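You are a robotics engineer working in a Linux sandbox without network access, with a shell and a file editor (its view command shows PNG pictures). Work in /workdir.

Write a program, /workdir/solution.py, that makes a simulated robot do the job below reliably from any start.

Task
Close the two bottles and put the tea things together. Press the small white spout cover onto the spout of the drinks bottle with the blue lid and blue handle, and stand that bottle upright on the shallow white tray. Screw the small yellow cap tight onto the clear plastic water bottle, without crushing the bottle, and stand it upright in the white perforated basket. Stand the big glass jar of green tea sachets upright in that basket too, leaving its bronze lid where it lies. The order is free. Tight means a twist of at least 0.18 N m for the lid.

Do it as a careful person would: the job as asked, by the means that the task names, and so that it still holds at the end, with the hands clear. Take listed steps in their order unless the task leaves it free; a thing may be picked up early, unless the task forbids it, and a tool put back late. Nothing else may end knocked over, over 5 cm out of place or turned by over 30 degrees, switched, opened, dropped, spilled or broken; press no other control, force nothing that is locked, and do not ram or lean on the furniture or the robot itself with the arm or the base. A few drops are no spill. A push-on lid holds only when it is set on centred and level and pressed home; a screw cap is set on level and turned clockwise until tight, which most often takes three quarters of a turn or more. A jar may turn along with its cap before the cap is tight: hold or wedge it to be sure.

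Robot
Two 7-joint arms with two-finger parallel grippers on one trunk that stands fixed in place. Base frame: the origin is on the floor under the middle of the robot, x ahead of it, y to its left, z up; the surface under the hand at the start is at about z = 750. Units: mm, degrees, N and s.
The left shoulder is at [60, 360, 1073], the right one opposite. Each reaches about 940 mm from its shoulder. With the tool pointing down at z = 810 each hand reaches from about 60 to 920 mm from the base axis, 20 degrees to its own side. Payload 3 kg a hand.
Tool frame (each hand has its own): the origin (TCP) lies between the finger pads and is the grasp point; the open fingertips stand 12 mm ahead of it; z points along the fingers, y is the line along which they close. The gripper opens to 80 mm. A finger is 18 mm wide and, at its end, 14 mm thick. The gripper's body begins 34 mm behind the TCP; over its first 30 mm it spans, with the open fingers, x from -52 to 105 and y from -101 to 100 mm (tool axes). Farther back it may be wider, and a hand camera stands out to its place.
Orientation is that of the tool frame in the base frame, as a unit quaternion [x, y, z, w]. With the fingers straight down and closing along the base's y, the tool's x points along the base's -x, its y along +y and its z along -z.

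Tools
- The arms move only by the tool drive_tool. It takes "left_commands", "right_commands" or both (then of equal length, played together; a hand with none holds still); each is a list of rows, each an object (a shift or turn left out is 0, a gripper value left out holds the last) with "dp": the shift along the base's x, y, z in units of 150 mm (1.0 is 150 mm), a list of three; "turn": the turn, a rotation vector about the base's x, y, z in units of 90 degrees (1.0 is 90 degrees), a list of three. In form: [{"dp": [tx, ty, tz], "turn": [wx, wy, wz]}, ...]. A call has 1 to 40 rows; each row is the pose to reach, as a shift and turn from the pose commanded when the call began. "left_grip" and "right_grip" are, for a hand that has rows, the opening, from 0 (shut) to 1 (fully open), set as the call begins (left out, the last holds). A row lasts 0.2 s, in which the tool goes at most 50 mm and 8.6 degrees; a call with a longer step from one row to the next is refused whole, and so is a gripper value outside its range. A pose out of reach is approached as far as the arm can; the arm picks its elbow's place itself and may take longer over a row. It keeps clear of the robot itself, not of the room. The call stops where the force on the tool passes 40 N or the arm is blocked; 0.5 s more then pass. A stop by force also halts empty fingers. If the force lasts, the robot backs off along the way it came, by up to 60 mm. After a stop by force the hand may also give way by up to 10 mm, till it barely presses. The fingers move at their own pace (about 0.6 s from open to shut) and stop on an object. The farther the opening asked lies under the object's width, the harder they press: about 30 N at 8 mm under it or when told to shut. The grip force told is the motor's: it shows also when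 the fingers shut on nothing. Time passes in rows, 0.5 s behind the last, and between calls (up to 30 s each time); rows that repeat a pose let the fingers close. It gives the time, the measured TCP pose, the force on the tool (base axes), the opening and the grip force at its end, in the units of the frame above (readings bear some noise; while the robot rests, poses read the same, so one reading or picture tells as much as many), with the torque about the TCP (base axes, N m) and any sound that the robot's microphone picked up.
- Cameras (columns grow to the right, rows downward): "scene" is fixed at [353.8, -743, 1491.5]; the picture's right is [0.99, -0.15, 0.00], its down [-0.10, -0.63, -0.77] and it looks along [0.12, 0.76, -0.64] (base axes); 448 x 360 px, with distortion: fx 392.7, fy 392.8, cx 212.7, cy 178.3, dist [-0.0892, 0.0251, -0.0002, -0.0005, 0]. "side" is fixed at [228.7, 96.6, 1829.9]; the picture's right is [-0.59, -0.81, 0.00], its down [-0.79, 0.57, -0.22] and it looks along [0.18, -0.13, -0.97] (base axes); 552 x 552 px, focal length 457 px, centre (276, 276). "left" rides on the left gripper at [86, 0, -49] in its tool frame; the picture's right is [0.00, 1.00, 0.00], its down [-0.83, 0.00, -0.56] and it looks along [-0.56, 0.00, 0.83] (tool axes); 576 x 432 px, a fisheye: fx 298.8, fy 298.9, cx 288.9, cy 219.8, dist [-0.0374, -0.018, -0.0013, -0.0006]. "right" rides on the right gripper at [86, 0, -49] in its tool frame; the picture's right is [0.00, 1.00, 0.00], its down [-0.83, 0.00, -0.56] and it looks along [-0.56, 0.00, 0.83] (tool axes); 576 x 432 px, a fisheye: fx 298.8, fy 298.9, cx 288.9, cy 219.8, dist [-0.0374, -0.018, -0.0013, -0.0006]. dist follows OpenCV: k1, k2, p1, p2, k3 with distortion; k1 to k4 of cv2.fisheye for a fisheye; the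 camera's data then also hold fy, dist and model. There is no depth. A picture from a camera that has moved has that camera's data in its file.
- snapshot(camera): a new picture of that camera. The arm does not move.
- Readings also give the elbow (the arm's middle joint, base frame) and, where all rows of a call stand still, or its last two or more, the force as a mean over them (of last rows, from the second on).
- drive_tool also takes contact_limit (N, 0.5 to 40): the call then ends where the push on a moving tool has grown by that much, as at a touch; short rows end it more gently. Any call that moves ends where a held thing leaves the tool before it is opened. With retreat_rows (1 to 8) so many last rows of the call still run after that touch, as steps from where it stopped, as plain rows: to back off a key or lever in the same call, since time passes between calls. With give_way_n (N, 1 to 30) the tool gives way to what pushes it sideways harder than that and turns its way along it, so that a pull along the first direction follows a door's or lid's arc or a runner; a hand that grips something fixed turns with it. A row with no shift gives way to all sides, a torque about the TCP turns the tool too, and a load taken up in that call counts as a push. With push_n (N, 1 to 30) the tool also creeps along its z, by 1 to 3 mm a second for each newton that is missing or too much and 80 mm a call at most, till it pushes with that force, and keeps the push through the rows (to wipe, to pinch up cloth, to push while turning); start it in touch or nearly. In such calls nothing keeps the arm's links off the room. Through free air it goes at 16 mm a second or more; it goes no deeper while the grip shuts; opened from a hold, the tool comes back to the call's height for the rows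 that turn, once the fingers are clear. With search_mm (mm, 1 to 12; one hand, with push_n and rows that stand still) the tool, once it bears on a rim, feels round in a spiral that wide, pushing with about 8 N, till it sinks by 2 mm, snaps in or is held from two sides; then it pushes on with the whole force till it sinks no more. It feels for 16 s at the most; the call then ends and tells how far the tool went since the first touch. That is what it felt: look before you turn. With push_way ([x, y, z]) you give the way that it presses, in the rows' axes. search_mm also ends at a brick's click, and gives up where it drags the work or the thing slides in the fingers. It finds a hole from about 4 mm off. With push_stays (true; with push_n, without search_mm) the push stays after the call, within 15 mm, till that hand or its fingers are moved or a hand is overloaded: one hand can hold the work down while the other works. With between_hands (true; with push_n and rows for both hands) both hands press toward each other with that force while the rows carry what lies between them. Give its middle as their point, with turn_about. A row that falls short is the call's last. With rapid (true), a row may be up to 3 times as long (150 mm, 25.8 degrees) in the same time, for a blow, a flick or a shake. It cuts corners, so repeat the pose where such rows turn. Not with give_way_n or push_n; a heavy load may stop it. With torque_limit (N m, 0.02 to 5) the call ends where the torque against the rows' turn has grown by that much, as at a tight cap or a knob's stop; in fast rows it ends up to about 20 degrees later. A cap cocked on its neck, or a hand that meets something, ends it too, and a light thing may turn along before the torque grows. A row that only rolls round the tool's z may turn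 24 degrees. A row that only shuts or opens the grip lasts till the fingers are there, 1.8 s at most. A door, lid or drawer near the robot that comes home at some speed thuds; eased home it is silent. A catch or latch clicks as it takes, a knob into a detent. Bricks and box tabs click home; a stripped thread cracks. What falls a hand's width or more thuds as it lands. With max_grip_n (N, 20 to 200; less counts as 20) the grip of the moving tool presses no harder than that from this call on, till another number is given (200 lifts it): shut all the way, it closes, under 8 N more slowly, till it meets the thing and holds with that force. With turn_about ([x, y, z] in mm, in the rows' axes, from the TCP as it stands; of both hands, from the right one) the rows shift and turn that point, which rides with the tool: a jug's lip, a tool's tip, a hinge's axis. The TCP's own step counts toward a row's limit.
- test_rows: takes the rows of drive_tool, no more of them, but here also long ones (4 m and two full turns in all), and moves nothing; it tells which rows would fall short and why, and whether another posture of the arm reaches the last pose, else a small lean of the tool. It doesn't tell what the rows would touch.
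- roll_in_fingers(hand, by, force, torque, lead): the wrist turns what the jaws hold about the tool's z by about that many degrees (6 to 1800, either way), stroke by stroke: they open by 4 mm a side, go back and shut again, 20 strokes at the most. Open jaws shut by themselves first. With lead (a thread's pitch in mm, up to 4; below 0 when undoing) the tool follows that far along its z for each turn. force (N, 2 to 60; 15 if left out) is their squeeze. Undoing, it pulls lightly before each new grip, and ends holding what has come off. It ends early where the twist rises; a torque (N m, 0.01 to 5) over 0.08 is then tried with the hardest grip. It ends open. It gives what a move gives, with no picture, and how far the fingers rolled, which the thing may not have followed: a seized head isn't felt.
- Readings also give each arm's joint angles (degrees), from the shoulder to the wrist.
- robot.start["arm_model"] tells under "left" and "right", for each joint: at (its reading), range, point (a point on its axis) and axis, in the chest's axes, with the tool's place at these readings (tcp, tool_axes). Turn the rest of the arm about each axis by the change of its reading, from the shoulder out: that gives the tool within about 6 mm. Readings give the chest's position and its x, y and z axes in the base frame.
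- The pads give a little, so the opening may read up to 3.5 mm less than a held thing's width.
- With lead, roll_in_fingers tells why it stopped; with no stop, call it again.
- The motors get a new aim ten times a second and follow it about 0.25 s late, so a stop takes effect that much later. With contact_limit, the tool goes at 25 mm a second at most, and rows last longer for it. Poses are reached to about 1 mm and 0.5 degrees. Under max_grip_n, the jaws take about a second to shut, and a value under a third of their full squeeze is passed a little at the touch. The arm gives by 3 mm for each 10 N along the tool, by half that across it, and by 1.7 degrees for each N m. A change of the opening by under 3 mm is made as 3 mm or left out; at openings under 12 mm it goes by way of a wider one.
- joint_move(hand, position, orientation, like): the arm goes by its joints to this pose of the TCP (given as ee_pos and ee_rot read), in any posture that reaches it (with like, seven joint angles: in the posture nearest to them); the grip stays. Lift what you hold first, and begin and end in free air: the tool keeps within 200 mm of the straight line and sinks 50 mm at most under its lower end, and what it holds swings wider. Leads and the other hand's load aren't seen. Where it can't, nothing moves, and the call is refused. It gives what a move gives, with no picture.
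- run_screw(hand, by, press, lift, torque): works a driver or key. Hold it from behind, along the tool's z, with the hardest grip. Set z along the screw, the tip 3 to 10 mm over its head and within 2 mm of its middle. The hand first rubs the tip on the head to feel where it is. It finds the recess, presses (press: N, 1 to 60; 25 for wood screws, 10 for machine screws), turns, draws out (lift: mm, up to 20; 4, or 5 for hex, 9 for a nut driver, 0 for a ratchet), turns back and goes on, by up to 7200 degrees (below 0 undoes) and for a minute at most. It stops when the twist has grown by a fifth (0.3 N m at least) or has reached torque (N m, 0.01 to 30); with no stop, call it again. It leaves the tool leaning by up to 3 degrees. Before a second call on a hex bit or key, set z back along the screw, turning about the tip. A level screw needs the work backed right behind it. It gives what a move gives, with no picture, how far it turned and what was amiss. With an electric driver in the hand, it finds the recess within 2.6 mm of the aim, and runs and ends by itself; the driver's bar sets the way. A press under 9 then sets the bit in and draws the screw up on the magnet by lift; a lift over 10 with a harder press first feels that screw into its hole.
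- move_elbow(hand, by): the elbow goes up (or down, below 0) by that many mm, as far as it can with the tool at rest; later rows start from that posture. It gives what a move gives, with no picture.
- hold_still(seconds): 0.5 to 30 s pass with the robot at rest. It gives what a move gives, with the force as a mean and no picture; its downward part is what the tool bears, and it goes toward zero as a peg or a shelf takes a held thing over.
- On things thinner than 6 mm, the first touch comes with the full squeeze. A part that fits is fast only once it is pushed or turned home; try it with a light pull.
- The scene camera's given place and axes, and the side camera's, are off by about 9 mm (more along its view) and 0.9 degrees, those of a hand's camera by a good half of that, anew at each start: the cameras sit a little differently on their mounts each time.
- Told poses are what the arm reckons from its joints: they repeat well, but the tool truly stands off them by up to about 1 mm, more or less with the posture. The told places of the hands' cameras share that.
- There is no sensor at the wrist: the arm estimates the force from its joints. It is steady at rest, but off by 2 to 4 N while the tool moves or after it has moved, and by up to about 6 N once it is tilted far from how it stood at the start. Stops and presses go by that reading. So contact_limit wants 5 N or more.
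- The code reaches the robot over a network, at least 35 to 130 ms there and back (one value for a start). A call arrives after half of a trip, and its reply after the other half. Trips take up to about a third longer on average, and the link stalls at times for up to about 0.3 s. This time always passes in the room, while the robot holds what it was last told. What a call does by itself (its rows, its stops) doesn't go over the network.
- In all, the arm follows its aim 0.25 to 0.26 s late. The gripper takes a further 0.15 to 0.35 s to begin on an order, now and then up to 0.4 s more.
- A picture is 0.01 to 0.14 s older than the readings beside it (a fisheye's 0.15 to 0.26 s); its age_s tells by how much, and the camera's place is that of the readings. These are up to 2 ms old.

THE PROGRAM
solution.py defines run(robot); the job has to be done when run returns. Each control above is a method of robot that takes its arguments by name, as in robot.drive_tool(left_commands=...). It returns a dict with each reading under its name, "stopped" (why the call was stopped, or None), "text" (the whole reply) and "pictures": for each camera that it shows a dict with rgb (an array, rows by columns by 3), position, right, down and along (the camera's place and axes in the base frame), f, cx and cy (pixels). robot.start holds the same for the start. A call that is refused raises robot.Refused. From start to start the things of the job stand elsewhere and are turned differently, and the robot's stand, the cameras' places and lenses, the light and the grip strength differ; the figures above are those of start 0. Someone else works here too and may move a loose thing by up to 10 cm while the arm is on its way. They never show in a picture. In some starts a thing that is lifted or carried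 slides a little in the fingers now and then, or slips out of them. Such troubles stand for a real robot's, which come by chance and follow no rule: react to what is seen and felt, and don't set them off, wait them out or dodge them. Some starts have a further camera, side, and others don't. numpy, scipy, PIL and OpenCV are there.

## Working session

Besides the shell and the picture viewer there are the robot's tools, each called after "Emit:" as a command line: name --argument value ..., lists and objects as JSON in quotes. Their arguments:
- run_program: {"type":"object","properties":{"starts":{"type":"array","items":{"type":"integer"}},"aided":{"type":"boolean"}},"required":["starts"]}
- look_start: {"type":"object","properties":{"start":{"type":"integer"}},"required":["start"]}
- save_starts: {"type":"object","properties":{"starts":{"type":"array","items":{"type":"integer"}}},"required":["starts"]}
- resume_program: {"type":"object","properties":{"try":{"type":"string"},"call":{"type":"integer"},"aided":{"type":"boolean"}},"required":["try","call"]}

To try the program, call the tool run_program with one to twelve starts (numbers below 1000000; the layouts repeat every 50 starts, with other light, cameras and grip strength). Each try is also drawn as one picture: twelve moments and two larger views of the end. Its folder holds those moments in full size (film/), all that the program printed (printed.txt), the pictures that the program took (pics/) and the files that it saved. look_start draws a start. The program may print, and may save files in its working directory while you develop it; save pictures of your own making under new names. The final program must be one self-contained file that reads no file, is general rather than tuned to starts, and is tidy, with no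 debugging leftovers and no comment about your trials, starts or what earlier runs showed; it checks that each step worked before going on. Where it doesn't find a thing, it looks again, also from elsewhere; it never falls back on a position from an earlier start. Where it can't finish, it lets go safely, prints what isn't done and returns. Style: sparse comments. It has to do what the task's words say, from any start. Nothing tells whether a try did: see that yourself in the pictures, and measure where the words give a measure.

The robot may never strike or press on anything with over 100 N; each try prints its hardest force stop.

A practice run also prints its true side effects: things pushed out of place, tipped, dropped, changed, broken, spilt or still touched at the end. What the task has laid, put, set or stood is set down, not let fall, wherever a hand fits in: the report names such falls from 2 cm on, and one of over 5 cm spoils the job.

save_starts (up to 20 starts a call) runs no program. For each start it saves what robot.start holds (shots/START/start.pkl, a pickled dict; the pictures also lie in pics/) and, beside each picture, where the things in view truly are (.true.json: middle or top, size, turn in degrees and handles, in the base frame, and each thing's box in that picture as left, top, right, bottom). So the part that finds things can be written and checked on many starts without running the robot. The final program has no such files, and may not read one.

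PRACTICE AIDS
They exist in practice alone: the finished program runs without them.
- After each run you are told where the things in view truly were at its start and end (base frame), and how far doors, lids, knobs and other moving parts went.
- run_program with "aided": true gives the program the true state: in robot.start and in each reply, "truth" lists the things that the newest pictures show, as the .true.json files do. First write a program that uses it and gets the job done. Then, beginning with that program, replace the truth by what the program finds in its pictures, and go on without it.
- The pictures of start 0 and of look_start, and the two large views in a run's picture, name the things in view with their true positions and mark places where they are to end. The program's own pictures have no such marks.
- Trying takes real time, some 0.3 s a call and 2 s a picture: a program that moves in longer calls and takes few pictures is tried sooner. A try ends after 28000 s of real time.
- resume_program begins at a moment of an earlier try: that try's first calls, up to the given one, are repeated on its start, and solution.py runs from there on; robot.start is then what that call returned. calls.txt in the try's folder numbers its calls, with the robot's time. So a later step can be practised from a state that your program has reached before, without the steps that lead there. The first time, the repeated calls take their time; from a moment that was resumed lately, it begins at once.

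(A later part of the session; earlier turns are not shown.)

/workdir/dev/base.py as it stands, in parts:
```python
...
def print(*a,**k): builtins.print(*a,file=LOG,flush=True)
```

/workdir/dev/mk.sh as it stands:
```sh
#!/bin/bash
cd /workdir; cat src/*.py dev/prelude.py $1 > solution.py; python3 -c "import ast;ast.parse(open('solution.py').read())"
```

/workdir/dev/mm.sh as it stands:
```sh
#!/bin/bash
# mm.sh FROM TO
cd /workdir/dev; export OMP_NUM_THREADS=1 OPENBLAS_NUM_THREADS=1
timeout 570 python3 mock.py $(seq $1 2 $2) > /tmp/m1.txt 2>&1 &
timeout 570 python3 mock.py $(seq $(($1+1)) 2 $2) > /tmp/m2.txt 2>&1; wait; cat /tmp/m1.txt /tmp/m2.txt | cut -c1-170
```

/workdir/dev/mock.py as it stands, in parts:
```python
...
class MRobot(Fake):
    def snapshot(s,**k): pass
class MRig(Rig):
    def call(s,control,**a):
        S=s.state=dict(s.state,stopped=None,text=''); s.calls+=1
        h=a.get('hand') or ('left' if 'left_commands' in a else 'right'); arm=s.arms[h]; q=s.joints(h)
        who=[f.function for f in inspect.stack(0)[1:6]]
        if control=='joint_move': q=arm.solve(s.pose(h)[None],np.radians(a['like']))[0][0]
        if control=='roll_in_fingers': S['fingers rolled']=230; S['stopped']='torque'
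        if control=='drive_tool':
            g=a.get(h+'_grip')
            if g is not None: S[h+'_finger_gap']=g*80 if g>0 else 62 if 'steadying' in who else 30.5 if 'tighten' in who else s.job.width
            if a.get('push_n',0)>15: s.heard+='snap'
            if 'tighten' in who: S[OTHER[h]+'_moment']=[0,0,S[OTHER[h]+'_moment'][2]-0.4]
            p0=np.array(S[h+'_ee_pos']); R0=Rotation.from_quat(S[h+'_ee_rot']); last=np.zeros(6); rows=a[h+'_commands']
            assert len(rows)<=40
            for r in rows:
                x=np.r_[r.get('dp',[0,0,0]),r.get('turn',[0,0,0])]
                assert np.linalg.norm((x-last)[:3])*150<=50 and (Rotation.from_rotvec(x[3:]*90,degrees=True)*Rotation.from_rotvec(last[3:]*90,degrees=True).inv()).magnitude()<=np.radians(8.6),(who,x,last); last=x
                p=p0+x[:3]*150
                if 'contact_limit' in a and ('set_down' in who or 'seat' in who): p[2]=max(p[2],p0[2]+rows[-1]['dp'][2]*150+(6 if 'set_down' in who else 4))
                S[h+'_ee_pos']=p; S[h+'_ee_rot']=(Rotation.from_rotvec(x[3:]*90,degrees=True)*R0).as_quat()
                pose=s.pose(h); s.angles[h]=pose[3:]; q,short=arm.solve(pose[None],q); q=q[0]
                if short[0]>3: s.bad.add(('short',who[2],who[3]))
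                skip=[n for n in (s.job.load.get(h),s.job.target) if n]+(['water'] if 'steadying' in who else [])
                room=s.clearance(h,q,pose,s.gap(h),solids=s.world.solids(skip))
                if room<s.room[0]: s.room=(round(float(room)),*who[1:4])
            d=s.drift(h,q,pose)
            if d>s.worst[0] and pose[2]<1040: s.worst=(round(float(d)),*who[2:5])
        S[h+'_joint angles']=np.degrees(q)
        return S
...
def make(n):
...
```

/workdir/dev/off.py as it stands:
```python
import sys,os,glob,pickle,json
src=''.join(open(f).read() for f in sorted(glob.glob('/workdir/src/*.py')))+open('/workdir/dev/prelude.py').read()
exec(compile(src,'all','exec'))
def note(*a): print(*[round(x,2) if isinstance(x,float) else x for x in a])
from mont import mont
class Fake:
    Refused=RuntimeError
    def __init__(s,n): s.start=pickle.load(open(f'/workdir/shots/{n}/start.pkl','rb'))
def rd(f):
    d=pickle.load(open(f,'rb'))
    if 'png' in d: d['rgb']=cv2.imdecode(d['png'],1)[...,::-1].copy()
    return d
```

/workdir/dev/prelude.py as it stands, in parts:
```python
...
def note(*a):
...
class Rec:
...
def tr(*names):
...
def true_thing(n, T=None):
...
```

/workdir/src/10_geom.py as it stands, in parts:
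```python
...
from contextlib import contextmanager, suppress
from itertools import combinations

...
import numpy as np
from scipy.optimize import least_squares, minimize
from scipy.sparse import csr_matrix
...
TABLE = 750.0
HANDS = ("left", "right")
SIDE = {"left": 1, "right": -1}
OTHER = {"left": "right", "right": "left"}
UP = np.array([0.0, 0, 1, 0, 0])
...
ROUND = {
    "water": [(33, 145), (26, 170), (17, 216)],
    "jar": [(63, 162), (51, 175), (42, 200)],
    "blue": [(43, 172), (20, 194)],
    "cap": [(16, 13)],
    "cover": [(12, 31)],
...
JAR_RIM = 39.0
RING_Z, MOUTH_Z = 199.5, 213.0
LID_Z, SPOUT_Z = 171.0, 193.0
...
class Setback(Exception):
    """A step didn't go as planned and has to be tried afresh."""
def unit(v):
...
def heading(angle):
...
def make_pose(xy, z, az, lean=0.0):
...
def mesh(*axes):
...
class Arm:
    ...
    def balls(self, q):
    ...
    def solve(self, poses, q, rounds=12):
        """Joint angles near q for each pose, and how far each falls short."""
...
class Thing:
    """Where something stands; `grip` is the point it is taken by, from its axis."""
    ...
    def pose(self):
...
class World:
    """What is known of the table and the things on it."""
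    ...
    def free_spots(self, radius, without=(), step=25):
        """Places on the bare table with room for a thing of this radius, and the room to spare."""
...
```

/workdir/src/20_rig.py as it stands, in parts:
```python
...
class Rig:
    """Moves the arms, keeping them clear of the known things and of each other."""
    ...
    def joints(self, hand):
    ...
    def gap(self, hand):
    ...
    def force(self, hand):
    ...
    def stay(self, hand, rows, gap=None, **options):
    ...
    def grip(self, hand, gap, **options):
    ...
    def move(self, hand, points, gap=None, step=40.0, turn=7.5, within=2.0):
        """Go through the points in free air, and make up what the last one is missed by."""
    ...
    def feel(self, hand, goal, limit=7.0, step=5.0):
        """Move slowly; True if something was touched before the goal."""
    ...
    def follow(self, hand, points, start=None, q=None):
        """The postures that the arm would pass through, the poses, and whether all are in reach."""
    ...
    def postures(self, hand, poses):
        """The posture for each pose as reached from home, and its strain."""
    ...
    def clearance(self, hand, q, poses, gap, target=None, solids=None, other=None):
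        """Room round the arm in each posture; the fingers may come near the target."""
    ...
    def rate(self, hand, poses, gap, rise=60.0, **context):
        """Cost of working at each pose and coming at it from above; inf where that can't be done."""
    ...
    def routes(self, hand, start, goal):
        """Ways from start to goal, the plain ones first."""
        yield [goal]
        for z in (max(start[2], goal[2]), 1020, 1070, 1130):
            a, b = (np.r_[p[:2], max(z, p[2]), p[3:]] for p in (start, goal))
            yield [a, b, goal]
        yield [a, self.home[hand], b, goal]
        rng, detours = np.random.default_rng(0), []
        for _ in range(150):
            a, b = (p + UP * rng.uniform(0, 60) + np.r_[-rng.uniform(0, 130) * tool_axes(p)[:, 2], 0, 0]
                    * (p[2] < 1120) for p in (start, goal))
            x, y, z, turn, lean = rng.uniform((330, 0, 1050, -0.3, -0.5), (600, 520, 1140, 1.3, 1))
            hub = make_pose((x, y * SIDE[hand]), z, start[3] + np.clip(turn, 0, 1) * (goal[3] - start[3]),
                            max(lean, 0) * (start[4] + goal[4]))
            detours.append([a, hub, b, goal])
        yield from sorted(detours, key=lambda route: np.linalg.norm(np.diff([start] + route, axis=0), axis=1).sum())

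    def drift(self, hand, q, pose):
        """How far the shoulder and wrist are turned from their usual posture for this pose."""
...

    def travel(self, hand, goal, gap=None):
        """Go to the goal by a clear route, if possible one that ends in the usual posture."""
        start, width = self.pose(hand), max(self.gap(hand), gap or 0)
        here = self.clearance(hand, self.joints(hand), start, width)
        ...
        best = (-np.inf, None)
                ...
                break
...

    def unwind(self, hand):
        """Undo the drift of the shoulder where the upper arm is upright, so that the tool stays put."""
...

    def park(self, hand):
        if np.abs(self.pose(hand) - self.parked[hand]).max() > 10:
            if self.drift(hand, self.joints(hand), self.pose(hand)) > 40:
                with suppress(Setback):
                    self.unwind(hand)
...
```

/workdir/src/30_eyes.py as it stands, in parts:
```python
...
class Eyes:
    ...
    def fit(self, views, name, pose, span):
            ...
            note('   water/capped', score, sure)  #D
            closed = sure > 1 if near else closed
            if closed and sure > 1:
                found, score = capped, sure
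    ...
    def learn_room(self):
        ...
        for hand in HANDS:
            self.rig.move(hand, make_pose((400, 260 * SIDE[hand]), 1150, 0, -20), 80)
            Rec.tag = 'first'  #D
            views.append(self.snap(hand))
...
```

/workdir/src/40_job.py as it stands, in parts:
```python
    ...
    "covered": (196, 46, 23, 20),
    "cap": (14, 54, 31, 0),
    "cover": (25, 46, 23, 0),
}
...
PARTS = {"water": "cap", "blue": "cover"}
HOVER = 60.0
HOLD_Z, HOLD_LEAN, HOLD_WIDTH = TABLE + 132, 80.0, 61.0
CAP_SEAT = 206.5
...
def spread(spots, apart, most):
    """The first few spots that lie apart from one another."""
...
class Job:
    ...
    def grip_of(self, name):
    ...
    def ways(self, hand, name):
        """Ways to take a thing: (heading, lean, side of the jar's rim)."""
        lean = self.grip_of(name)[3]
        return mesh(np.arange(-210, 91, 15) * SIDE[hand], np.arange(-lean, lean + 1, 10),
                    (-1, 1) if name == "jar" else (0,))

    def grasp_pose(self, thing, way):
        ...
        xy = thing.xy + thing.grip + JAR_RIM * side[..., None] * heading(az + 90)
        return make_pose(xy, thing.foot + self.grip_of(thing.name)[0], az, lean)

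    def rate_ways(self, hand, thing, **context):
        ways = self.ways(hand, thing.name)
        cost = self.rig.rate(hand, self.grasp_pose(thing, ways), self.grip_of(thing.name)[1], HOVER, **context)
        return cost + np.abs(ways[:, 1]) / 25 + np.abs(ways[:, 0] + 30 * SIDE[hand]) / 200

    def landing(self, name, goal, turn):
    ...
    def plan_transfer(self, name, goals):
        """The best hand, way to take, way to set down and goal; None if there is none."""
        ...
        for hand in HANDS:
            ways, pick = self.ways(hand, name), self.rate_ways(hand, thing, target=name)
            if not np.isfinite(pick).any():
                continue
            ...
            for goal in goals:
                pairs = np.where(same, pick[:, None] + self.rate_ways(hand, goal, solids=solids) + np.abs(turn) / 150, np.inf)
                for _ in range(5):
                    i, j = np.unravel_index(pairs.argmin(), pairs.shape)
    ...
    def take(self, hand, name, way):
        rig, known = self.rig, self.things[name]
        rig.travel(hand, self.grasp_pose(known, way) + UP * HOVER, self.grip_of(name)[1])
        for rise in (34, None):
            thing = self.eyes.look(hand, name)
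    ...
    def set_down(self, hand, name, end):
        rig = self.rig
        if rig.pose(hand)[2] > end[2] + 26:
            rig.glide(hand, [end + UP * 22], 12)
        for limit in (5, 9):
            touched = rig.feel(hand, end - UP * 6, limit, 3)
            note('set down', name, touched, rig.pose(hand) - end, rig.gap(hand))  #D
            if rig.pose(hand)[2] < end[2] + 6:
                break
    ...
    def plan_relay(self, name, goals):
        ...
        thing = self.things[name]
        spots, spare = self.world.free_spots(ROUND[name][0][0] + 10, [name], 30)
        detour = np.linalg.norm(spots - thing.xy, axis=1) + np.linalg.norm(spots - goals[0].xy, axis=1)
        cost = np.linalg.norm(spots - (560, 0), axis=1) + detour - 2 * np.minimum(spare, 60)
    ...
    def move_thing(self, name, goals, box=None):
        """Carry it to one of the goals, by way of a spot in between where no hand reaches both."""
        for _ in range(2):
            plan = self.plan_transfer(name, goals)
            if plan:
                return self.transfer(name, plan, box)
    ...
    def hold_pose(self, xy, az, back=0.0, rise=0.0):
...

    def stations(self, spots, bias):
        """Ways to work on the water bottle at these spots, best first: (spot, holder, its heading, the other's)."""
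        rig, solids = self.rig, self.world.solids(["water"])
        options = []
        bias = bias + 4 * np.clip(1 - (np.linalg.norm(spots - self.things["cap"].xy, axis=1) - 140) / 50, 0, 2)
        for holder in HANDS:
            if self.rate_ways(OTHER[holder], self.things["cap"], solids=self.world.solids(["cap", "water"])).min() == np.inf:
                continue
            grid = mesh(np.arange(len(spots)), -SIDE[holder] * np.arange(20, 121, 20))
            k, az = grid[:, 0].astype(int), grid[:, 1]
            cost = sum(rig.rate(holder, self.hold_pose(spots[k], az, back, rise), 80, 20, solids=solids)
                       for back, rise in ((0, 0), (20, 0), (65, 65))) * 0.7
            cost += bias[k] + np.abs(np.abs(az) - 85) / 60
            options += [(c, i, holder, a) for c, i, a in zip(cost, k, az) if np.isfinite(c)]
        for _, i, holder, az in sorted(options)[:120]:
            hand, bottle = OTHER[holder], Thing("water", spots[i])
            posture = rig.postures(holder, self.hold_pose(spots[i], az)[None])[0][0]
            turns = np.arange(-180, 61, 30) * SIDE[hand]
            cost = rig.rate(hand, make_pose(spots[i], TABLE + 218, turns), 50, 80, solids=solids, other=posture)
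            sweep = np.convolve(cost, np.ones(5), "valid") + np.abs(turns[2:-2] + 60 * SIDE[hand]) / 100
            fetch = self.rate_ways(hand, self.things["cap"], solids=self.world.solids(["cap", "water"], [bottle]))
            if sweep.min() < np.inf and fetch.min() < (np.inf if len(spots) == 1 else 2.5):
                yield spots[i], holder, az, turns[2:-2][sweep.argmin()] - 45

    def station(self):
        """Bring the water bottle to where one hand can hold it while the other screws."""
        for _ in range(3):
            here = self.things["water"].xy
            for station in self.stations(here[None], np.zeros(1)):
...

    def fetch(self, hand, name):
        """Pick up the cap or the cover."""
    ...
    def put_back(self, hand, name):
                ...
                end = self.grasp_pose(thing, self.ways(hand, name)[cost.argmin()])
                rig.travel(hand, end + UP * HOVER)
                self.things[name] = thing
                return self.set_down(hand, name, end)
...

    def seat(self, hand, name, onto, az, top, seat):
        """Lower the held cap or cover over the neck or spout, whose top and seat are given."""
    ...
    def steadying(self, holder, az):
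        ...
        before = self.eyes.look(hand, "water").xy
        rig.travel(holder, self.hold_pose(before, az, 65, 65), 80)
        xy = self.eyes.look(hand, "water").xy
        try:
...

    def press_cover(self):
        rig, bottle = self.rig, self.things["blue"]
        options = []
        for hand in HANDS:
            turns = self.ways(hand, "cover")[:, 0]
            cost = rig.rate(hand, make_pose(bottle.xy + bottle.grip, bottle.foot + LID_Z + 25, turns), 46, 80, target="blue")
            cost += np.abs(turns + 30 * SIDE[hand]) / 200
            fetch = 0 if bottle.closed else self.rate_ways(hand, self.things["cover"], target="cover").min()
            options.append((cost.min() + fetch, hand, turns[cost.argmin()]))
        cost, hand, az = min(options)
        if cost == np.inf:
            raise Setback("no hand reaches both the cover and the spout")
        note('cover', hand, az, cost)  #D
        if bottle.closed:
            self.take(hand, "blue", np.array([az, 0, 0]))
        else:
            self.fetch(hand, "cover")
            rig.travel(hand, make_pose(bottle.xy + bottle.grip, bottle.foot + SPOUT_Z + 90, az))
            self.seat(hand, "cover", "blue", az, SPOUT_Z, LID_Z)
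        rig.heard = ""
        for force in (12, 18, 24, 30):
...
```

```bash
cd /workdir/dev && cat e10.py e11.py e12.py; sed -n '46,56p' ../runs/018_start5/calls.txt; ls ../runs/015_start0 ../runs/013_start0; cat ../runs/015_start0/printed.txt | head
```

```text
def run(robot):
    raw=robot; robot=Rec(robot); w=World(); rig=Rig(robot,w); rig.az['left']=-130
    snap=lambda c: robot.snapshot(camera=c)
    h='left'; g=rig.pose(h); g[:2]=469,290; g[4]=0
    for off in((1.5,0),(0,-2.5),(-3.5,0),(3,4)):
        p=g+np.r_[off,0,0,0]; rig.move(h,p,within=0.5); rig.feel(h,p-UP*20,5,2); st(rig,h,f'touch{off}'); snap(h); tr('water','cap')
        if rig.pose(h)[2]>974:
            r=rig.stay(h,5,push_n=8,search_mm=6); st(rig,h,'search'); note([l for l in r['text'].split('\n') if not l.startswith(('left_','right_','chest','t:'))],[k for k in r if not k.startswith(('left_','right_'))]); snap(h); tr('water','cap')
        rig.move(h,rig.pose(h)+UP*12); st(rig,h,'up')
def run(robot):
    raw=robot; robot=Rec(robot); w=World(); rig=Rig(robot,w)
    snap=lambda c: robot.snapshot(camera=c)
    h='right'; g=rig.pose(h); g[:2]=661.4,-171.1; g[2]=973; g[3:]=0
    for off in((0,0),(1,0),(-1,0),(0,1),(0,-1),(2,0),(-2,0),(0,2),(0,-2),(3,0),(0,-3),(-4,0),(0,4)):
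        p=g+np.r_[off,0,0,0]; rig.move(h,p,within=0.4); rig.feel(h,p-UP*18,5,2); st(rig,h,f'touch{off}'); snap(h); tr('blue bottle lid','cover')
        if off in((3,0),(0,4)):
            r=rig.stay(h,5,push_n=6,search_mm=5); st(rig,h,'search'); snap(h); tr('blue bottle lid','cover')
        rig.move(h,np.r_[rig.pose(h)[:2],g[2:]])
def run(robot):
    robot=Rec(robot); w=World(); rig=Rig(robot,w); h='left'; st(rig,h,'a')
    for tag,f in(('elbow',lambda:rig.call('move_elbow',hand=h,by=400)),('joint',lambda:rig.call('joint_move',hand=h,position=[270,540,1150],orientation=[0,1,0,0],like=[-38,-53,0,151,0,82,-38]))):
        try: r=f(); st(rig,h,tag); note(r['text'][-300:],r['left_elbow'])
        except robot.Refused as e: note('refused',e)
46 112.5 s drive_tool
47 112.6 s snapshot
48 114.6 s drive_tool
49 116.6 s drive_tool
50 117.8 s drive_tool
51 121.3 s drive_tool
52 121.4 s snapshot
53 128.1 s drive_tool
54 128.2 s snapshot
55 130.2 s drive_tool
56 131.8 s drive_tool
../runs/013_start0:
calls.txt
film
film.png
log.txt
pics
printed.txt
solution.py
v006_right_.pkl
v013_right_.pkl
v020_right_.pkl
v024_right_.pkl
v031_right_.pkl
v038_right_.pkl
v045_right_.pkl
v052_right_.pkl
v059_right_.pkl
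v065_right_.pkl
v067_right_.pkl
v074_right_.pkl
v081_right_.pkl
v088_right_.pkl
v090_right_.pkl

../runs/015_start0:
calls.txt
film
film.png
log.txt
printed.txt
solution.py
```

```bash
cd /workdir/dev && cat > e13.py <<'EOF'
def run(robot):
    robot=Rec(robot); w=World(); rig=Rig(robot,w); h='right'
    snap=lambda: robot.snapshot(camera=h)
    g=make_pose((447.4,20.2),750+213+14+5,45); rig.move(h,g+UP*10); snap(); b0=true_thing('water').xy
    for off,search in(((1,0),0),((0,-1.5),0),((-2,0),0),((0,2.5),0),((3,0),0),((0,-3),1),((-4,0),1),((0,0),0)):
        p=g+np.r_[off+true_thing('water').xy-b0,0,0,0]; rig.move(h,p,within=0.5); rig.feel(h,p-UP*15.5,5,2); note(off,rig.pose(h),rig.force(h)); snap(); tr('water','cap')
        if search and rig.pose(h)[2]>974:
            rig.stay(h,5,push_n=5,search_mm=4); note('search',rig.pose(h),rig.force(h)); snap(); tr('water','cap')
        if off!=(0,0): rig.move(h,rig.pose(h)+UP*12)
    rig.grip(h,54); rig.move(h,rig.pose(h)+UP*50); rig.call('hold_still',seconds=10); snap(); tr('water','cap')
EOF
./mk.sh dev/e13.py
```

```text
(no output)
```

Emit:
resume_program --try "018_start5" --call 51 --aided true

```text
start 5: the program ran to its end; ended at 216 s after 56 calls; force stops 0; side effects: none; picture: runs/019_start5/film.png
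truly, at the start (base frame, mm): blue bottle lid middle [621.0, -210.0, 920.0], turned 146.0 degrees; water bottle middle [777.0, 292.0, 856.0], turned -155.0 degrees; blue drinks bottle middle [605.0, -198.0, 831.0], turned 146.0 degrees; shallow white tray middle [330.0, 293.0, 761.0], turned -90.0 degrees; white basket top [310.0, -152.0, 753.0], turned -107.0 degrees; big glass jar middle [655.0, 11.0, 850.0], turned -90.0 degrees; green bag of rice crackers middle [695.0, -470.0, 1145.0], turned -88.0 degrees; tall carton inner long flap middle [726.0, 441.0, 1288.0], turned to 168.3 degrees (shut 0.0, open 175.0); tea sachet middle [612.0, 23.0, 819.0], turned 79.0 degrees; lid middle [530.0, 200.0, 756.0], turned -90.0 degrees; tea sachet middle [648.0, 44.0, 818.0], turned -154.0 degrees; white spout cover middle [490.0, 90.0, 765.0], turned -90.0 degrees; tea sachet middle [623.0, 7.0, 822.0], turned -79.0 degrees; biscuit tub lid middle [767.0, 439.0, 1025.0], turned -90.0 degrees; tea sachet middle [651.0, 6.0, 821.0], turned 79.0 degrees; tea sachet middle [675.0, 15.0, 817.0], turned 34.0 degrees
truly, at the end (base frame, mm): blue bottle lid middle [621.0, -210.0, 920.0], turned 146.0 degrees; water bottle middle [447.0, 20.0, 856.0], turned -170.0 degrees; blue drinks bottle middle [605.0, -198.0, 831.0], turned 146.0 degrees; shallow white tray middle [330.0, 293.0, 761.0], turned -90.0 degrees; white basket top [310.0, -152.0, 753.0], turned -107.0 degrees; big glass jar middle [655.0, 11.0, 850.0], turned -90.0 degrees; lid middle [447.0, 20.0, 963.0], turned -90.0 degrees; tea sachet middle [612.0, 23.0, 819.0], turned 79.0 degrees; tea sachet middle [623.0, 7.0, 822.0], turned -79.0 degrees; white spout cover middle [490.0, 90.0, 765.0], turned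 -90.0 degrees; tea sachet middle [651.0, 6.0, 821.0], turned 79.0 degrees; tea sachet middle [648.0, 44.0, 818.0], turned -154.0 degrees; tea sachet middle [666.0, -17.0, 818.0], turned 31.0 degrees; tea sachet middle [675.0, 15.0, 817.0], turned 34.0 degrees; tea sachet middle [678.0, 3.0, 819.0], turned 25.0 degrees; white plastic basket middle [310.0, -152.0, 790.0], turned -107.0 degrees
truly, parts that move: tall carton inner long flap turns from 0 (shut) to 175 (open) degrees: 168.3 at the start, 168.3 to 168.3 on the way, 168.3 at the end; controller thumb stick turns from 0 (shut) to 22 (open) degrees: 0 at the start, 0 to 0 on the way, 0 at the end; controller grip button slides from 0 (shut) to 3 (open) mm: -0 at the start, -0 to -0 on the way, -0 at the end; tall carton near short flap turns from 0 (shut) to 175 (open) degrees: -0 at the start, -0 to -0 on the way, -0 at the end
```

```bash
cd /workdir && cut -c1-150 runs/019_start5/log.txt
```

```text
[7|128] (1, 0) [449.   20.6 977.   45.   -0.1] [-2.  -0.4 -0.3]
[8|128]     T water [447.0, 20.0, 856.0] yaw -170.0 tilt 0 [750.0, 963.0]
[8|128]     T cap [449.0, 21.0, 970.0] yaw -90.0 tilt 0 [963.0, 976.0]
[11|132] (0, -1.5) [447.8  19.3 976.8  44.9  -0.2] [-0.5 -0.7  0.4]
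[12|132]     T water [447.0, 20.0, 856.0] yaw -170.0 tilt 0 [750.0, 963.0]
[12|132]     T cap [448.0, 20.0, 970.0] yaw -90.0 tilt 0 [963.0, 976.0]
[17|138] (-2, 0) [445.9  20.1 976.7  44.9  -0.2] [-0.7  0.1 -0.5]
[18|138]     T water [447.0, 20.0, 856.0] yaw -170.0 tilt 0 [750.0, 963.0]
[18|138]     T cap [446.0, 21.0, 969.0] yaw -90.0 tilt 0 [963.0, 976.0]
[22|143] (0, 2.5) [447.2  22.8 976.7  45.2  -0.4] [-1.9 -1.9 -0.1]
[23|143]     T water [447.0, 20.0, 856.0] yaw -170.0 tilt 0 [750.0, 963.0]
[23|143]     T cap [447.0, 23.0, 969.0] yaw -90.0 tilt 0 [963.0, 976.0]
[27|148] (3, 0) [451.   20.9 976.8  45.3   0.1] [-1.2 -0.6 -1.3]
[28|148]     T water [447.0, 20.0, 857.0] yaw -170.0 tilt 0 [750.0, 963.0]
[28|148]     T cap [451.0, 22.0, 970.0] yaw -90.0 tilt 0 [963.0, 976.0]
[34|154] (0, -3) [447.6  16.8 976.9  44.8   0.1] [ 0.   1.  -0.9]
[35|154]     T water [447.0, 20.0, 856.0] yaw -170.0 tilt 0 [750.0, 963.0]
[35|154]     T cap [448.0, 18.0, 970.0] yaw -90.0 tilt 0 [963.0, 976.0]
[36|172] search [447.5  16.6 976.9  45.6   0.2] [ 1.4 -0.1  4.4]
[37|172]     T water [446.0, 20.0, 857.0] yaw -170.0 tilt 0 [750.0, 963.0]
[37|172]     T cap [448.0, 17.0, 970.0] yaw -90.0 tilt 0 [963.0, 976.0]
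[44|180] (-4, 0) [442.7  20.1 976.5  45.   -0.1] [-0.4 -0.3 -0.7]
[45|180]     T water [447.0, 20.0, 856.0] yaw -170.0 tilt 0 [750.0, 963.0]
[45|180]     T cap [443.0, 21.0, 969.0] yaw -90.0 tilt 0 [963.0, 976.0]
[46|197] search [443.4  20.1 976.7  46.2   0. ] [-1.6  0.7  2.8]
[47|197]     T water [447.0, 20.0, 857.0] yaw -170.0 tilt 0 [750.0, 963.0]
[47|197]     T cap [444.0, 21.0, 969.0] yaw -89.0 tilt 0 [963.0, 976.0]
[51|202] (0, 0) [447.4  20.4 976.9  45.    0. ] [-1.  -0.5 -0.4]
[52|202]     T water [447.0, 20.0, 856.0] yaw -170.0 tilt 0 [750.0, 963.0]
[52|202]     T cap [448.0, 21.0, 970.0] yaw -90.0 tilt 0 [963.0, 976.0]
[53|204] MOVED lid [448.0, 21.0, 970.0] -> [447.0, 20.0, 963.0] yaw -90.0 -90.0 tilt 0 L [260.1, 529.1, 1149.6] R [447.4, 20.3, 977.0]
[56|216]     T water [447.0, 20.0, 856.0] yaw -170.0 tilt 0 [750.0, 963.0]
[56|216]     T cap [447.0, 20.0, 963.0] yaw -90.0 tilt 0 [956.0, 969.0]
```

```bash
cd /workdir/dev && cat > r2.py <<'EOF'
from mock import *
class Stop(Exception): pass
def at_holder(n):
    job=make(n); rig=job.rig; tv=rig.travel; box={}
    def travel(h,goal,gap=None):
        if goal[4]>70: box.update(h=h,goal=goal); raise Stop
        tv(h,goal,gap)
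    rig.travel=travel
    try: job.run()
    except Stop: pass
    return job,box['h'],box['goal']
if __name__=='__main__':
  for n in (1,2,4,5,22,26):
    job,h,goal=at_holder(n); rig=job.rig; start=rig.pose(h)
    print(n,h,goal,np.degrees(rig.joints(h)).round(),'usual',np.degrees(rig.postures(h,goal[None])[0][0]).round(),'other',rig.pose(OTHER[h]))
    rng=np.random.default_rng(0); good=[]; t=time.time()
    for k in range(400):
        x,y,z,turn,lean=rng.uniform((330,0,900,0,0),(680,520,1140,1.3,1))
        hub=make_pose((x,y*SIDE[h]),z,turn*goal[3],lean*goal[4])
        q,path,ok=rig.follow(h,[hub,goal])
        if ok:
            room=rig.clearance(h,q,path,80); d=rig.drift(h,q[-1],goal)
            if room.min()>min(20,room[-1]-3): good.append((d,room.min(),*hub))
    good=np.array(sorted(good)); print(len(good),time.time()-t); print(good[:5].round())
EOF
OMP_NUM_THREADS=1 python3 r2.py
```

```text
1 left [411.2 162.  947.  -80.   80. ] [ 19. -74. -35. 149. -34. 100.   2.] usual [  89.  -62.  -90.  163.   66.   19. -151.] other [ 423.   95. 1080.   45.    0.]
26 4.958059549331665
[[ 106.   36.  579.  239. 1022.  -82.    7.]
 [ 112.   27.  620.  283. 1058.  -38.   15.]
 [ 113.   40.  541.  268. 1100.  -68.   20.]
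 [ 115.   54.  466.  312. 1136.  -73.   16.]
 [ 116.   53.  439.  253. 1113.  -97.   29.]]
2 left [436.2  87.  947.  -80.   80. ] [-15. -59. -17. 152. -15.  86. -23.] usual [ 110.  -49.  -94.  151.   96.   27. -169.] other [ 448.   20. 1080.   45.    0.]
74 5.637629508972168
[[   7.   26.  500.  369.  976.  -93.   21.]
 [  11.   50.  466.  312. 1136.  -73.   16.]
 [  12.   54.  455.  296. 1021.  -65.    6.]
 [  20.   54.  439.  253. 1113.  -97.   29.]
 [  23.   49.  464.  169. 1139.  -81.   39.]]
4 left [436.2 112.  947.  -80.   80. ] [  8. -68. -30. 150. -28.  94.  -7.] usual [ 104.  -53.  -93.  154.   88.   25. -164.] other [ 448.   45. 1080.   45.    0.]
126 5.853609800338745
[[  37.   54.  617.  466.  954.   -3.   14.]
 [  51.   26.  618.  304. 1014.  -27.    6.]
 [  62.   30.  579.  239. 1022.  -82.    7.]
 [  73.   25.  608.  306.  931.   -9.   26.]
 [  79.   44.  620.  283. 1058.  -38.   15.]]
5 left [436.2  87.  947.  -80.   80. ] [ -2. -64. -25. 151. -22.  90. -14.] usual [ 111.  -37.  -95.  152.  100.   39. -167.] other [ 448.   20. 1080.   45.    0.]
60 5.640890598297119
[[  43.   25.  579.  239. 1022.  -82.    7.]
 [  46.   39.  597.  287.  942.  -40.   23.]
 [  52.   34.  656.  219.  927.  -44.   32.]
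 [  53.   23.  596.  181. 1040.  -85.   11.]
 [  78.   48.  476.  282.  927.  -42.    0.]]
22 left [461.2  62.  947.  -80.   80. ] [ -8. -61. -22. 152. -19.  88. -18.] usual [  78.   13.  -59.  149.  117.   78. -153.] other [ 473.   -5. 1080.   45.    0.]
83 5.804584264755249
[[   1.   46.  476.  282.  927.  -42.    0.]
 [   2.   34.  498.  121. 1092.  -96.   21.]
 [   8.   54.  552.  258.  939.  -70.   25.]
 [  13.   22.  504.  172.  983. -100.   13.]
 [  15.   26.  550.  466.  941.  -16.   10.]]
26 left [ 384.8   37.   947.  -100.    80. ] [  4. -66. -29. 151. -26.  93.  -9.] usual [  93.   18.  -71.  150.  104.   91. -153.] other [ 373.  -30. 1080.   45.    0.]
41 6.523858308792114
[[  29.   26.  529.  184. 1010.  -78.    2.]
 [  64.   36.  443.   81. 1138. -119.   23.]
 [  77.   25.  534.   54. 1139.  -85.   37.]
 [  87.   24.  446.  128. 1074.  -62.   12.]
 [  91.   28.  518.   63. 1072.  -87.   36.]]
```

```bash
cd /workdir && python3 - <<'EOF'
p='src/20_rig.py'; s=open(p).read()
a=s.index('    def travel(self'); b=s.index('    def unwind(self')
s=s[:a]+'''    def best_route(self, hand, goal, width, onward=(), target=None):
        """A clear route after which the onward poses can be reached, and the drift that it ends with."""
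        start = self.pose(hand)
        here = self.clearance(hand, self.joints(hand), start, width)
        allowed = max(45, self.drift(hand, self.joints(hand), start) + 10)
        best = (-np.inf, None, np.inf)
        for count, route in enumerate(self.routes(hand, start, goal)):
            if best[0] >= -count / 15:
                break
            q, path, ok = self.follow(hand, route)
            if not ok:
                continue
            room = self.clearance(hand, q, path, width)
            away = [np.linalg.norm((path - p) * [1, 1, 1, 2, 2], axis=1) for p in (start, goal)]
            wanted = np.minimum(30, np.minimum(here - 2 + away[0] / 5, max(room[-1], self.MARGIN) - 3 + away[1] / 5))
            later_q, later, ok = self.follow(hand, [*onward] or [goal], goal, q[-1])
            later_room = self.clearance(hand, later_q, later, width, target).min()
            if ok and (room > min(here - 2, 4)).all() and later_room > 2:
                drift = self.drift(hand, q[-1], goal)
                score = min(0, (room - wanted).min(), later_room - self.MARGIN) - max(0, drift - allowed) / 5
                best = max(best, (score, route, drift), key=lambda option: option[0])
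        return best[1:]

    def travel(self, hand, goal, gap=None, **context):
        route = self.best_route(hand, goal, max(self.gap(hand), gap or 0), **context)[0]
        if route is None:
            raise Setback(f"there is no clear way for the {hand} hand")
        self.move(hand, route, gap)

'''+s[b:]
s=s.replace('''            if self.drift(hand, self.joints(hand), self.pose(hand)) > 40:
''','''            if self.best_route(hand, self.parked[hand], self.gap(hand))[1] > 40:
''')
s=s.replace('''        for _ in range(150):
''','''        for _ in range(300):
''')
s=s.replace("rng.uniform((330, 0, 1050, -0.3, -0.5), (600, 520, 1140, 1.3, 1))","rng.uniform((330, 0, 950, -0.3, -0.5), (620, 520, 1160, 1.3, 1))")
s=s.replace('''            detours.append([a, hub, b, goal])
''','''            detours.append([a, hub, b, goal] if rng.random() < 0.7 else [hub, goal])
''')
s=s.replace('''        yield from sorted(detours, key=lambda route: np.linalg.norm(np.diff([start] + route, axis=0), axis=1).sum())
''','''        for batch in (detours[:100], detours[100:]):
            yield from sorted(batch, key=lambda route: np.linalg.norm(np.diff([start] + route, axis=0), axis=1).sum())
''') if False else s
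open(p,'w').write(s)
p='src/40_job.py'; s=open(p).read()
s=s.replace('''        rig.travel(hand, self.grasp_pose(known, way) + UP * HOVER, self.grip_of(name)[1])
''','''        grasp = self.grasp_pose(known, way)
        rig.travel(hand, grasp + UP * HOVER, self.grip_of(name)[1], onward=[grasp], target=name)
''')
s=s.replace('''        rig.travel(holder, self.hold_pose(before, az, 65, 65), 80)
''','''        onward = [self.hold_pose(before, az, back) for back in (20, 0)]
        rig.travel(holder, self.hold_pose(before, az, 65, 65), 80, onward=onward, target="water")
''')
s=s.replace('''                rig.travel(hand, end + UP * HOVER)
''','''                rig.travel(hand, end + UP * HOVER, onward=[end])
''')
open(p,'w').write(s)
p='src/30_eyes.py'; s=open(p).read()
s=s.replace("closed = sure > 1 if near else closed","closed = sure > score if near else closed")
s=s.replace("if closed and sure > 1:","if closed:")
open(p,'w').write(s)
p='dev/mock.py'; s=open(p).read()
s=s.replace("        if control=='roll_in_fingers'","""        if control=='move_elbow':
            ez=lambda q:arm.balls(q)[...,4,2]
            for _ in range(150):
                g=(ez(q+1e-3*np.eye(7))-ez(q)); q2,sh=arm.solve(s.pose(h)[None],np.clip(q+0.05*unit(g),arm.low,arm.high),30)
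                if sh[0]>1: break
                q=q2[0]
        if control=='roll_in_fingers'""")
s=s.replace("if room<s.room[0]: s.room=(round(float(room)),*who[1:4])","if room<s.room[0] and 'learn_room' not in who[:3]: s.room=(round(float(room)),*who[1:4])")
s=s.replace("if d>s.worst[0] and pose[2]<1040:","if d>s.worst[0] and pose[2]<1040 and 'steadying' not in who and pose[4]<70:")
open(p,'w').write(s)
EOF
cd dev; cat > r3.py <<'EOF'
from mock import *
for n in range(30):
    job=make(n); rig=job.rig; out=[]
    for h in HANDS:
        for g in (make_pose((400,260*SIDE[h]),1150,0,-20),make_pose((400,220*SIDE[h]),1150,0,-20)):
            q,path,ok=rig.follow(h,[g]); r=rig.clearance(h,q,path,80); out.append(f'{r[0]:.0f}/{r.min():.0f}/{r[-1]:.0f}')
    if min(float(o.split('/')[1]) for o in out)<30: print(n,job.world.corner,rig.pose('left'),rig.pose('right'),out)
EOF
python3 r3.py; ./mm.sh 0 29
```

```text
11 [250. 445.] [ 613.2  237.5 1138.6    0.     0. ] [ 601.3 -339.4 1170.8    0.     0. ] ['-6/-6/99', '-1/-1/119', '35/35/128', '37/37/155']
22 [250. 445.] [ 659.1  222.8 1108.3   -0.1    0. ] [ 567.5 -185.1 1120.1    0.     0. ] ['9/-0/99', '13/13/120', '134/116/128', '139/136/155']
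23 [350. 395.] [ 656.4  217.8 1189.9   -0.1    0. ] [ 519.5 -321.  1171.9    0.     0.1] ['26/26/181', '26/26/188', '154/154/228', '154/154/254']
24 [200. 495.] [ 552.9  280.5 1172.2    0.     0. ] [ 644.8 -186.  1119.5   -0.     0.1] ['3/3/77', '8/8/101', '86/45/65', '91/73/90']
0 calls 160 room 4 feel take fetch | drift 54 let_go set_down transfer  19s
2 calls 158 room 16 grip steadying __enter__ | drift 31 let_go set_down transfer  19s
4 calls 158 room 20 grip take fetch | drift 52 let_go set_down transfer  19s
6 calls 165 room 16 grip take fetch | drift 44 let_go press_cover run  19s
8 calls 161 room 25 feel take fetch | drift 42 let_go press_cover run  16s
10 calls 160 room 20 move take transfer | drift 48 seat press_cover run  16s
12 calls 165 room 28 glide carry transfer | drift 126 let_go set_down transfer  14s
14 calls 163 room 22 grip take fetch | drift 34 travel take transfer  13s
16 calls 160 room 12 grip take fetch | drift 32 travel take transfer  15s
18 calls 158 room 16 glide carry transfer | drift 37 set_down transfer move_thing  15s
20 calls 164 room 15 grip steadying __enter__ | drift 54 set_down transfer move_thing  18s
22 calls 159 room 25 move travel take | drift 19 seat screw_cap run  18s
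24 calls 155 room 31 move travel tour | drift 31 seat screw_cap run  14s
26 calls 159 room 6 move travel tour | drift 35 travel take transfer  22s
setback (press the cover onto the spout): no hand reaches both the cover and the spout
setback (press the cover onto the spout): no hand reaches both the cover and the spout
setback (press the cover onto the spout): no hand reaches both the cover and the spout
setback (press the cover onto the spout): no hand reaches both the cover and the spout
setback (press the cover onto the spout): no hand reaches both the cover and the spout
not done: press the cover onto the spout
28 calls 203 room 13 glide carry transfer | drift 131 let_go set_down transfer  17s
1 calls 158 room 16 feel take fetch | drift 60 let_go set_down transfer  19s
3 calls 160 room 21 feel take fetch | drift 39 screw_cap run <module>  22s
5 calls 152 room 24 feel take transfer | drift 44 take transfer move_thing  19s
7 calls 159 room 20 glide carry transfer | drift 42 let_go set_down transfer  16s
setback (press the cover onto the spout): no hand reaches both the cover and the spout
setback (press the cover onto the spout): no hand reaches both the cover and the spout
setback (press the cover onto the spout): no hand reaches both the cover and the spout
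setback (press the cover onto the spout): no hand reaches both the cover and the spout
setback (press the cover onto the spout): no hand reaches both the cover and the spout
not done: press the cover onto the spout
9 calls 209 room 16 move travel unwind | drift 170 let_go set_down transfer  28s
11 calls 158 room 14 feel take fetch | drift 41 take fetch press_cover  15s
13 calls 165 room 14 grip take fetch | drift 57 set_down transfer move_thing  12s
15 calls 171 room 21 feel take transfer | drift 26 set_down transfer move_thing  12s
17 calls 166 room 20 grip take fetch | drift 139 set_down transfer move_thing  16s
19 calls 158 room 6 move travel tour | drift 49 travel take transfer  22s
21 calls 166 room 32 grip take fetch | drift 138 let_go set_down transfer  29s
23 calls 164 room 18 glide carry transfer | drift 119 let_go set_down transfer  16s
25 calls 163 room 8 move steadying __exit__ | drift 49 let_go press_cover run  13s
27 calls 166 room 31 move steadying __enter__ | drift 141 let_go set_down transfer  19s
29 calls 158 room 22 feel take fetch | drift 42 screw_cap run <module>  23s
```

```bash
cd /workdir/dev; cat > r4.py <<'EOF'
from mock import *
class Stop(Exception): pass
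for n in (9,28):
    job=make(n); rig=job.rig
    print({k:t.xy.round() for k,t in job.eyes.true.things.items()},job.world.corner)
    def pc():
        bottle=job.things['blue']; print({k:t.xy.round() for k,t in job.things.items()})
        for hand in HANDS:
            turns = job.ways(hand, "cover")[:, 0]
            print(hand,rig.rate(hand, make_pose(bottle.xy + bottle.grip, bottle.foot + LID_Z + 25, turns), 46, 80, target="blue").min(), job.rate_ways(hand, job.things["cover"], target="cover").min())
        raise Stop
    job.press_cover=pc
    try: job.run()
    except Stop: pass
EOF
python3 r4.py
```

```text
{'water': array([925.,  87.]), 'jar': array([805., -89.]), 'blue': array([ 783., -305.]), 'cap': array([680., 100.]), 'cover': array([640., -10.]), 'basket': array([ 560., -250.]), 'tray': array([506.,  52.])} [350. 395.]
{'basket': array([ 560., -250.]), 'tray': array([506.,  52.]), 'jar': array([ 560., -205.]), 'water': array([ 560., -319.]), 'blue': array([506.,  52.]), 'cover': array([640., -10.])}
left 0.0 inf
right 0.0 inf
{'water': array([696., -41.]), 'jar': array([855., -38.]), 'blue': array([ 701., -165.]), 'cap': array([730., 150.]), 'cover': array([690.,  40.]), 'basket': array([ 506., -353.]), 'tray': array([525.,  26.])} [400. 445.]
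{'basket': array([ 506., -353.]), 'tray': array([525.,  26.]), 'jar': array([ 496., -309.]), 'water': array([ 522., -420.]), 'blue': array([525.,  26.]), 'cover': array([690.,  40.])}
left 0.0 inf
right 0.0 inf
```

```bash
cd /workdir && python3 - <<'EOF'
p='src/30_eyes.py'; s=open(p).read()
s=s.replace('''            self.rig.move(hand, make_pose((400, 260 * SIDE[hand]), 1150, 0, -20), 80)
''','''            drawn_back = np.r_[440, self.rig.pose(hand)[1:]]
            self.rig.move(hand, [drawn_back, make_pose((400, 230 * SIDE[hand]), 1150, 0, -20)], 80)
''')
open(p,'w').write(s)
p='src/40_job.py'; s=open(p).read()
s=s.replace('"cap": (14, 54, 31, 0)','"cap": (14, 54, 31, 40)').replace('"cover": (25, 46, 23, 0)','"cover": (25, 46, 23, 40)')
s=s.replace('''        return make_pose(xy, thing.foot + self.grip_of(thing.name)[0], az, lean)
''','''        tips = heading(np.abs(lean)) @ (12, 9)
        return make_pose(xy, thing.foot + np.maximum(self.grip_of(thing.name)[0], tips + 2), az, lean)
''')
s=s.replace('''    def rate_ways(self, hand, thing, **context):
        ways = self.ways(hand, thing.name)
        cost = self.rig.rate(hand, self.grasp_pose(thing, ways), self.grip_of(thing.name)[1], HOVER, **context)
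        return cost + np.abs(ways[:, 1]) / 25 + np.abs(ways[:, 0] + 30 * SIDE[hand]) / 200
''','''    def rate_ways(self, hand, thing, ways, **context):
        cost = self.rig.rate(hand, self.grasp_pose(thing, ways), self.grip_of(thing.name)[1], HOVER, **context)
        return cost + np.abs(ways[:, 1]) / 25 + np.abs(ways[:, 0] + 30 * SIDE[hand]) / 200

    def straight_way(self, hand, thing, **context):
        """The least cost of taking a thing straight from above, and the way."""
        ways = mesh(HEADINGS * SIDE[hand], [0], [0])
        cost = self.rate_ways(hand, thing, ways, target=thing.name, **context)
        return cost.min(), ways[cost.argmin()]
''')
s=s.replace('''        return mesh(np.arange(-210, 91, 15) * SIDE[hand], np.arange(-lean, lean + 1, 10),
                    (-1, 1) if name == "jar" else (0,))
''','''        return mesh(HEADINGS * SIDE[hand], np.arange(-lean, lean + 1, 10), (-1, 1) if name == "jar" else (0,))
''')
s=s.replace('HOVER = 60.0\n','HEADINGS = np.arange(-210, 91, 15)\nHOVER = 60.0\n')
s=s.replace('''            ways, pick = self.ways(hand, name), self.rate_ways(hand, thing, target=name)
''','''            ways = self.ways(hand, name)
            pick = self.rate_ways(hand, thing, ways, target=name)
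''')
s=s.replace('''                pairs = np.where(same, pick[:, None] + self.rate_ways(hand, goal, solids=solids) + np.abs(turn) / 150, np.inf)
''','''                place = self.rate_ways(hand, goal, ways, solids=solids)
                pairs = np.where(same, pick[:, None] + place + np.abs(turn) / 150, np.inf)
''')
a=s.index('    def stations(self'); b=s.index('    def station(self')
s=s[:a]+'''    def stations(self, spots, bias):
        """Ways to work on the water bottle at these spots, best first: (spot, holder, its heading, the other's)."""
        rig, solids, cap = self.rig, self.world.solids(["water"]), self.things.get("cap")
        options = []
        if cap:
            bias = bias + 4 * np.clip(1 - (np.linalg.norm(spots - cap.xy, axis=1) - 140) / 50, 0, 2)

        def fetching(hand, *extra):
            return self.straight_way(hand, cap, solids=self.world.solids(["cap", "water"], extra))[0] if cap else 0

        for holder in HANDS:
            if fetching(OTHER[holder]) < np.inf:
                grid = mesh(np.arange(len(spots)), -SIDE[holder] * np.arange(20, 121, 20))
                k, az = grid[:, 0].astype(int), grid[:, 1]
                cost = sum(rig.rate(holder, self.hold_pose(spots[k], az, back, rise), 80, 20, solids=solids)
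                           for back, rise in ((0, 0), (20, 0), (65, 65))) * 0.7
                cost += bias[k] + np.abs(np.abs(az) - 85) / 60
                options += [(c, i, holder, a) for c, i, a in zip(cost, k, az) if np.isfinite(c)]
        for _, i, holder, az in sorted(options)[:120]:
            hand = OTHER[holder]
            posture = rig.postures(holder, self.hold_pose(spots[i], az)[None])[0][0]
            turns = np.arange(-180, 61, 30) * SIDE[hand]
            cost = rig.rate(hand, make_pose(spots[i], TABLE + 218, turns), 50, 80, solids=solids, other=posture)
            sweep = np.convolve(cost, np.ones(5), "valid") + np.abs(turns[2:-2] + 60 * SIDE[hand]) / 100
            if sweep.min() < np.inf and fetching(hand, Thing("water", spots[i])) < (np.inf if len(spots) == 1 else 2.5):
                yield spots[i], holder, az, turns[2:-2][sweep.argmin()] - 45

'''+s[b:]
a=s.index('    def fetch(self'); b=s.index('    def seat(self')
s=s[:a]+'''    def roomy_spots(self, name, near, hands):
        """Spots where one of the hands can take the cap or cover straight from above, the nearest first."""
        spots, spare = self.world.free_spots(45, [name])
        cost = np.linalg.norm(spots - near, axis=1) - 3 * np.minimum(spare, 60)
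        for spot in spread(spots[np.argsort(cost)], 50, 20):
            if any(self.straight_way(hand, Thing(name, spot))[0] < 2 for hand in hands):
                yield Thing(name, spot)

    def lay_ready(self, name, hands, without=()):
        """Shift the cap or cover, if need be, to where one of the hands can take it straight from above."""
        part, solids = self.things[name], self.world.solids([name, *without])
        if all(self.straight_way(hand, part, solids=solids)[0] == np.inf for hand in hands):
            self.move_thing(name, list(islice(self.roomy_spots(name, part.xy, hands), 4)))

    def fetch(self, hand, name):
        """Pick up the cap or the cover."""
        cost, way = self.straight_way(hand, self.things[name])
        if cost == np.inf:
            raise Setback(f"the {name} can't be reached now")
        grasp = self.take(hand, name, way)
        self.rig.move(hand, grasp + UP * HOVER)
        del self.things[name]

    def put_back(self, hand, name):
        """Set the held cap or cover down on the table."""
        thing = next(self.roomy_spots(name, self.rig.pose(hand)[:2], [hand]), None)
        if thing is None:
            raise Setback(f"there is no room to put the {name} down")
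        end = self.grasp_pose(thing, self.straight_way(hand, thing)[1])
        self.rig.travel(hand, end + UP * HOVER, onward=[end])
        self.things[name] = thing
        self.set_down(hand, name, end)

'''+s[b:]
s=s.replace('''        rig = self.rig
        _, holder, hold_az, az = self.station()
''','''        rig = self.rig
        if self.things["water"].closed:
            self.things.pop("cap", None)
        else:
            self.lay_ready("cap", HANDS, ["water"])
        _, holder, hold_az, az = self.station()
''')
a=s.index('    def press_cover(self'); b=s.index('        rig.heard = ""')
s=s[:a]+'''    def press_cover(self):
        rig, bottle = self.rig, self.things["blue"]
        ways = {hand: self.straight_way(hand, bottle) for hand in HANDS}
        hands = [hand for hand in HANDS if ways[hand][0] < np.inf]
        if not hands:
            raise Setback("no hand reaches the spout")
        if bottle.closed:
            hand = min(hands, key=lambda h: ways[h][0])
            self.take(hand, "blue", ways[hand][1])
        else:
            self.lay_ready("cover", hands)
            hand = min(hands, key=lambda h: ways[h][0] + self.straight_way(h, self.things["cover"])[0])
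            note('cover', hand, ways[hand])  #D
            self.fetch(hand, "cover")
            grasp = self.grasp_pose(bottle, ways[hand][1])
            rig.travel(hand, grasp + UP * 85, onward=[grasp + UP * 10], target="blue")
            self.seat(hand, "cover", "blue", grasp[3], SPOUT_Z, LID_Z)
'''+s[b:]
s=s.replace('''        spots, spare = self.world.free_spots(ROUND[name][0][0] + 10, [name], 30)
''','''        spots, spare = self.world.free_spots(ROUND[name][0][0] + 10, [name], 30)
''')
s=s.replace('''        for _ in range(2):
            plan = self.plan_transfer(name, goals)
''','''        for _ in range(2 if goals else 0):
            plan = self.plan_transfer(name, goals)
''')
open(p,'w').write(s)
p='src/10_geom.py'; s=open(p).read()
s=s.replace('from itertools import combinations','from itertools import combinations, islice').replace('least_squares, minimize','least_squares').replace('RING_Z, MOUTH_Z = 199.5, 213.0','MOUTH_Z = 213.0')
open(p,'w').write(s)
EOF
cd dev; sed -i "s/print(f\"setback/print(f\"setback/" mock.py; export OMP_NUM_THREADS=1; python3 mock.py 9 28; ./mm.sh 100 147 | uniq
```

```text
9 calls 181 room 16 move travel unwind | drift 170 let_go set_down transfer  28s
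28 calls 175 room 13 glide carry transfer | drift 131 let_go set_down transfer  19s
Still running in the background as job /tmp/bash_jobs.1000/2e4257113d4c (pid 4492).
```

```bash
cat /tmp/bash_jobs.1000/2e4257113d4c/stdout | awk '{ if ($2=="calls") printf "%s:%s/r%s ", $1,$3,$5; else print }' | cut -c1-900; grep -h short /tmp/m1.txt /tmp/m2.txt; grep -h -E "room (-|[0-4] )" /tmp/m1.txt /tmp/m2.txt
```

```text
9:181/r16 28:175/r13 100:173/r30 102:173/r8 104:163/r22 106:161/r18 108:161/r23 110:164/r18 112:156/r17 114:164/r30 116:166/r28 118:162/r25 120:163/r16 122:158/r14 124:156/r6 126:164/r24 setback (screw the cap tight onto the water bottle): the water can't be carried there now
not done: screw the cap tight onto the water bottle
not done: stand the water bottle in the basket
128:161/r38 130:162/r28 132:168/r28 setback (screw the cap tight onto the water bottle): there is no clear way for the left hand
134:190/r27 setback (press the cover onto the spout): there is no clear way for the right hand
136:177/r5 138:167/r6 140:164/r20 142:165/r14 setback (screw the cap tight onto the water bottle): the water can't be carried there now
not done: screw the cap tight onto the water bottle
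not done: stand the water bottle in the basket
144:154/r36 146:159/r6 101:166/r16 103:158/r12 105:163/r17 107:164/r20 109:170/r24 setback (screw the cap tight onto the water bottle): the water can't be carried there now
setback (screw the cap tight onto the water bottle): there is no room to work on the water bottle
not done: screw the cap tight onto the water bottle
not done: stand the water bottle in the basket
111:155/r24 113:164/r14 115:156/r34 117:158/r29 119:163/r30 121:159/r30 123:155/r19 125:169/r24 127:169/r15 129:161/r14 131:164/r20 setback (screw the cap tight onto the water bottle): the water can't be carried there now
not done: screw the cap tight onto the water bottle
not done: stand the water bottle in the basket
133:154/r23 setback (screw the cap tight onto the water bottle): the water can't be carried there now
not done: screw the cap tight onto the water bottle
not done: stand the water bottle in the basket
135:157/r23 137:165/r6 139:153/r25 141:159/r30 143:162/r25 145:165/r16 147:162/r13 
```

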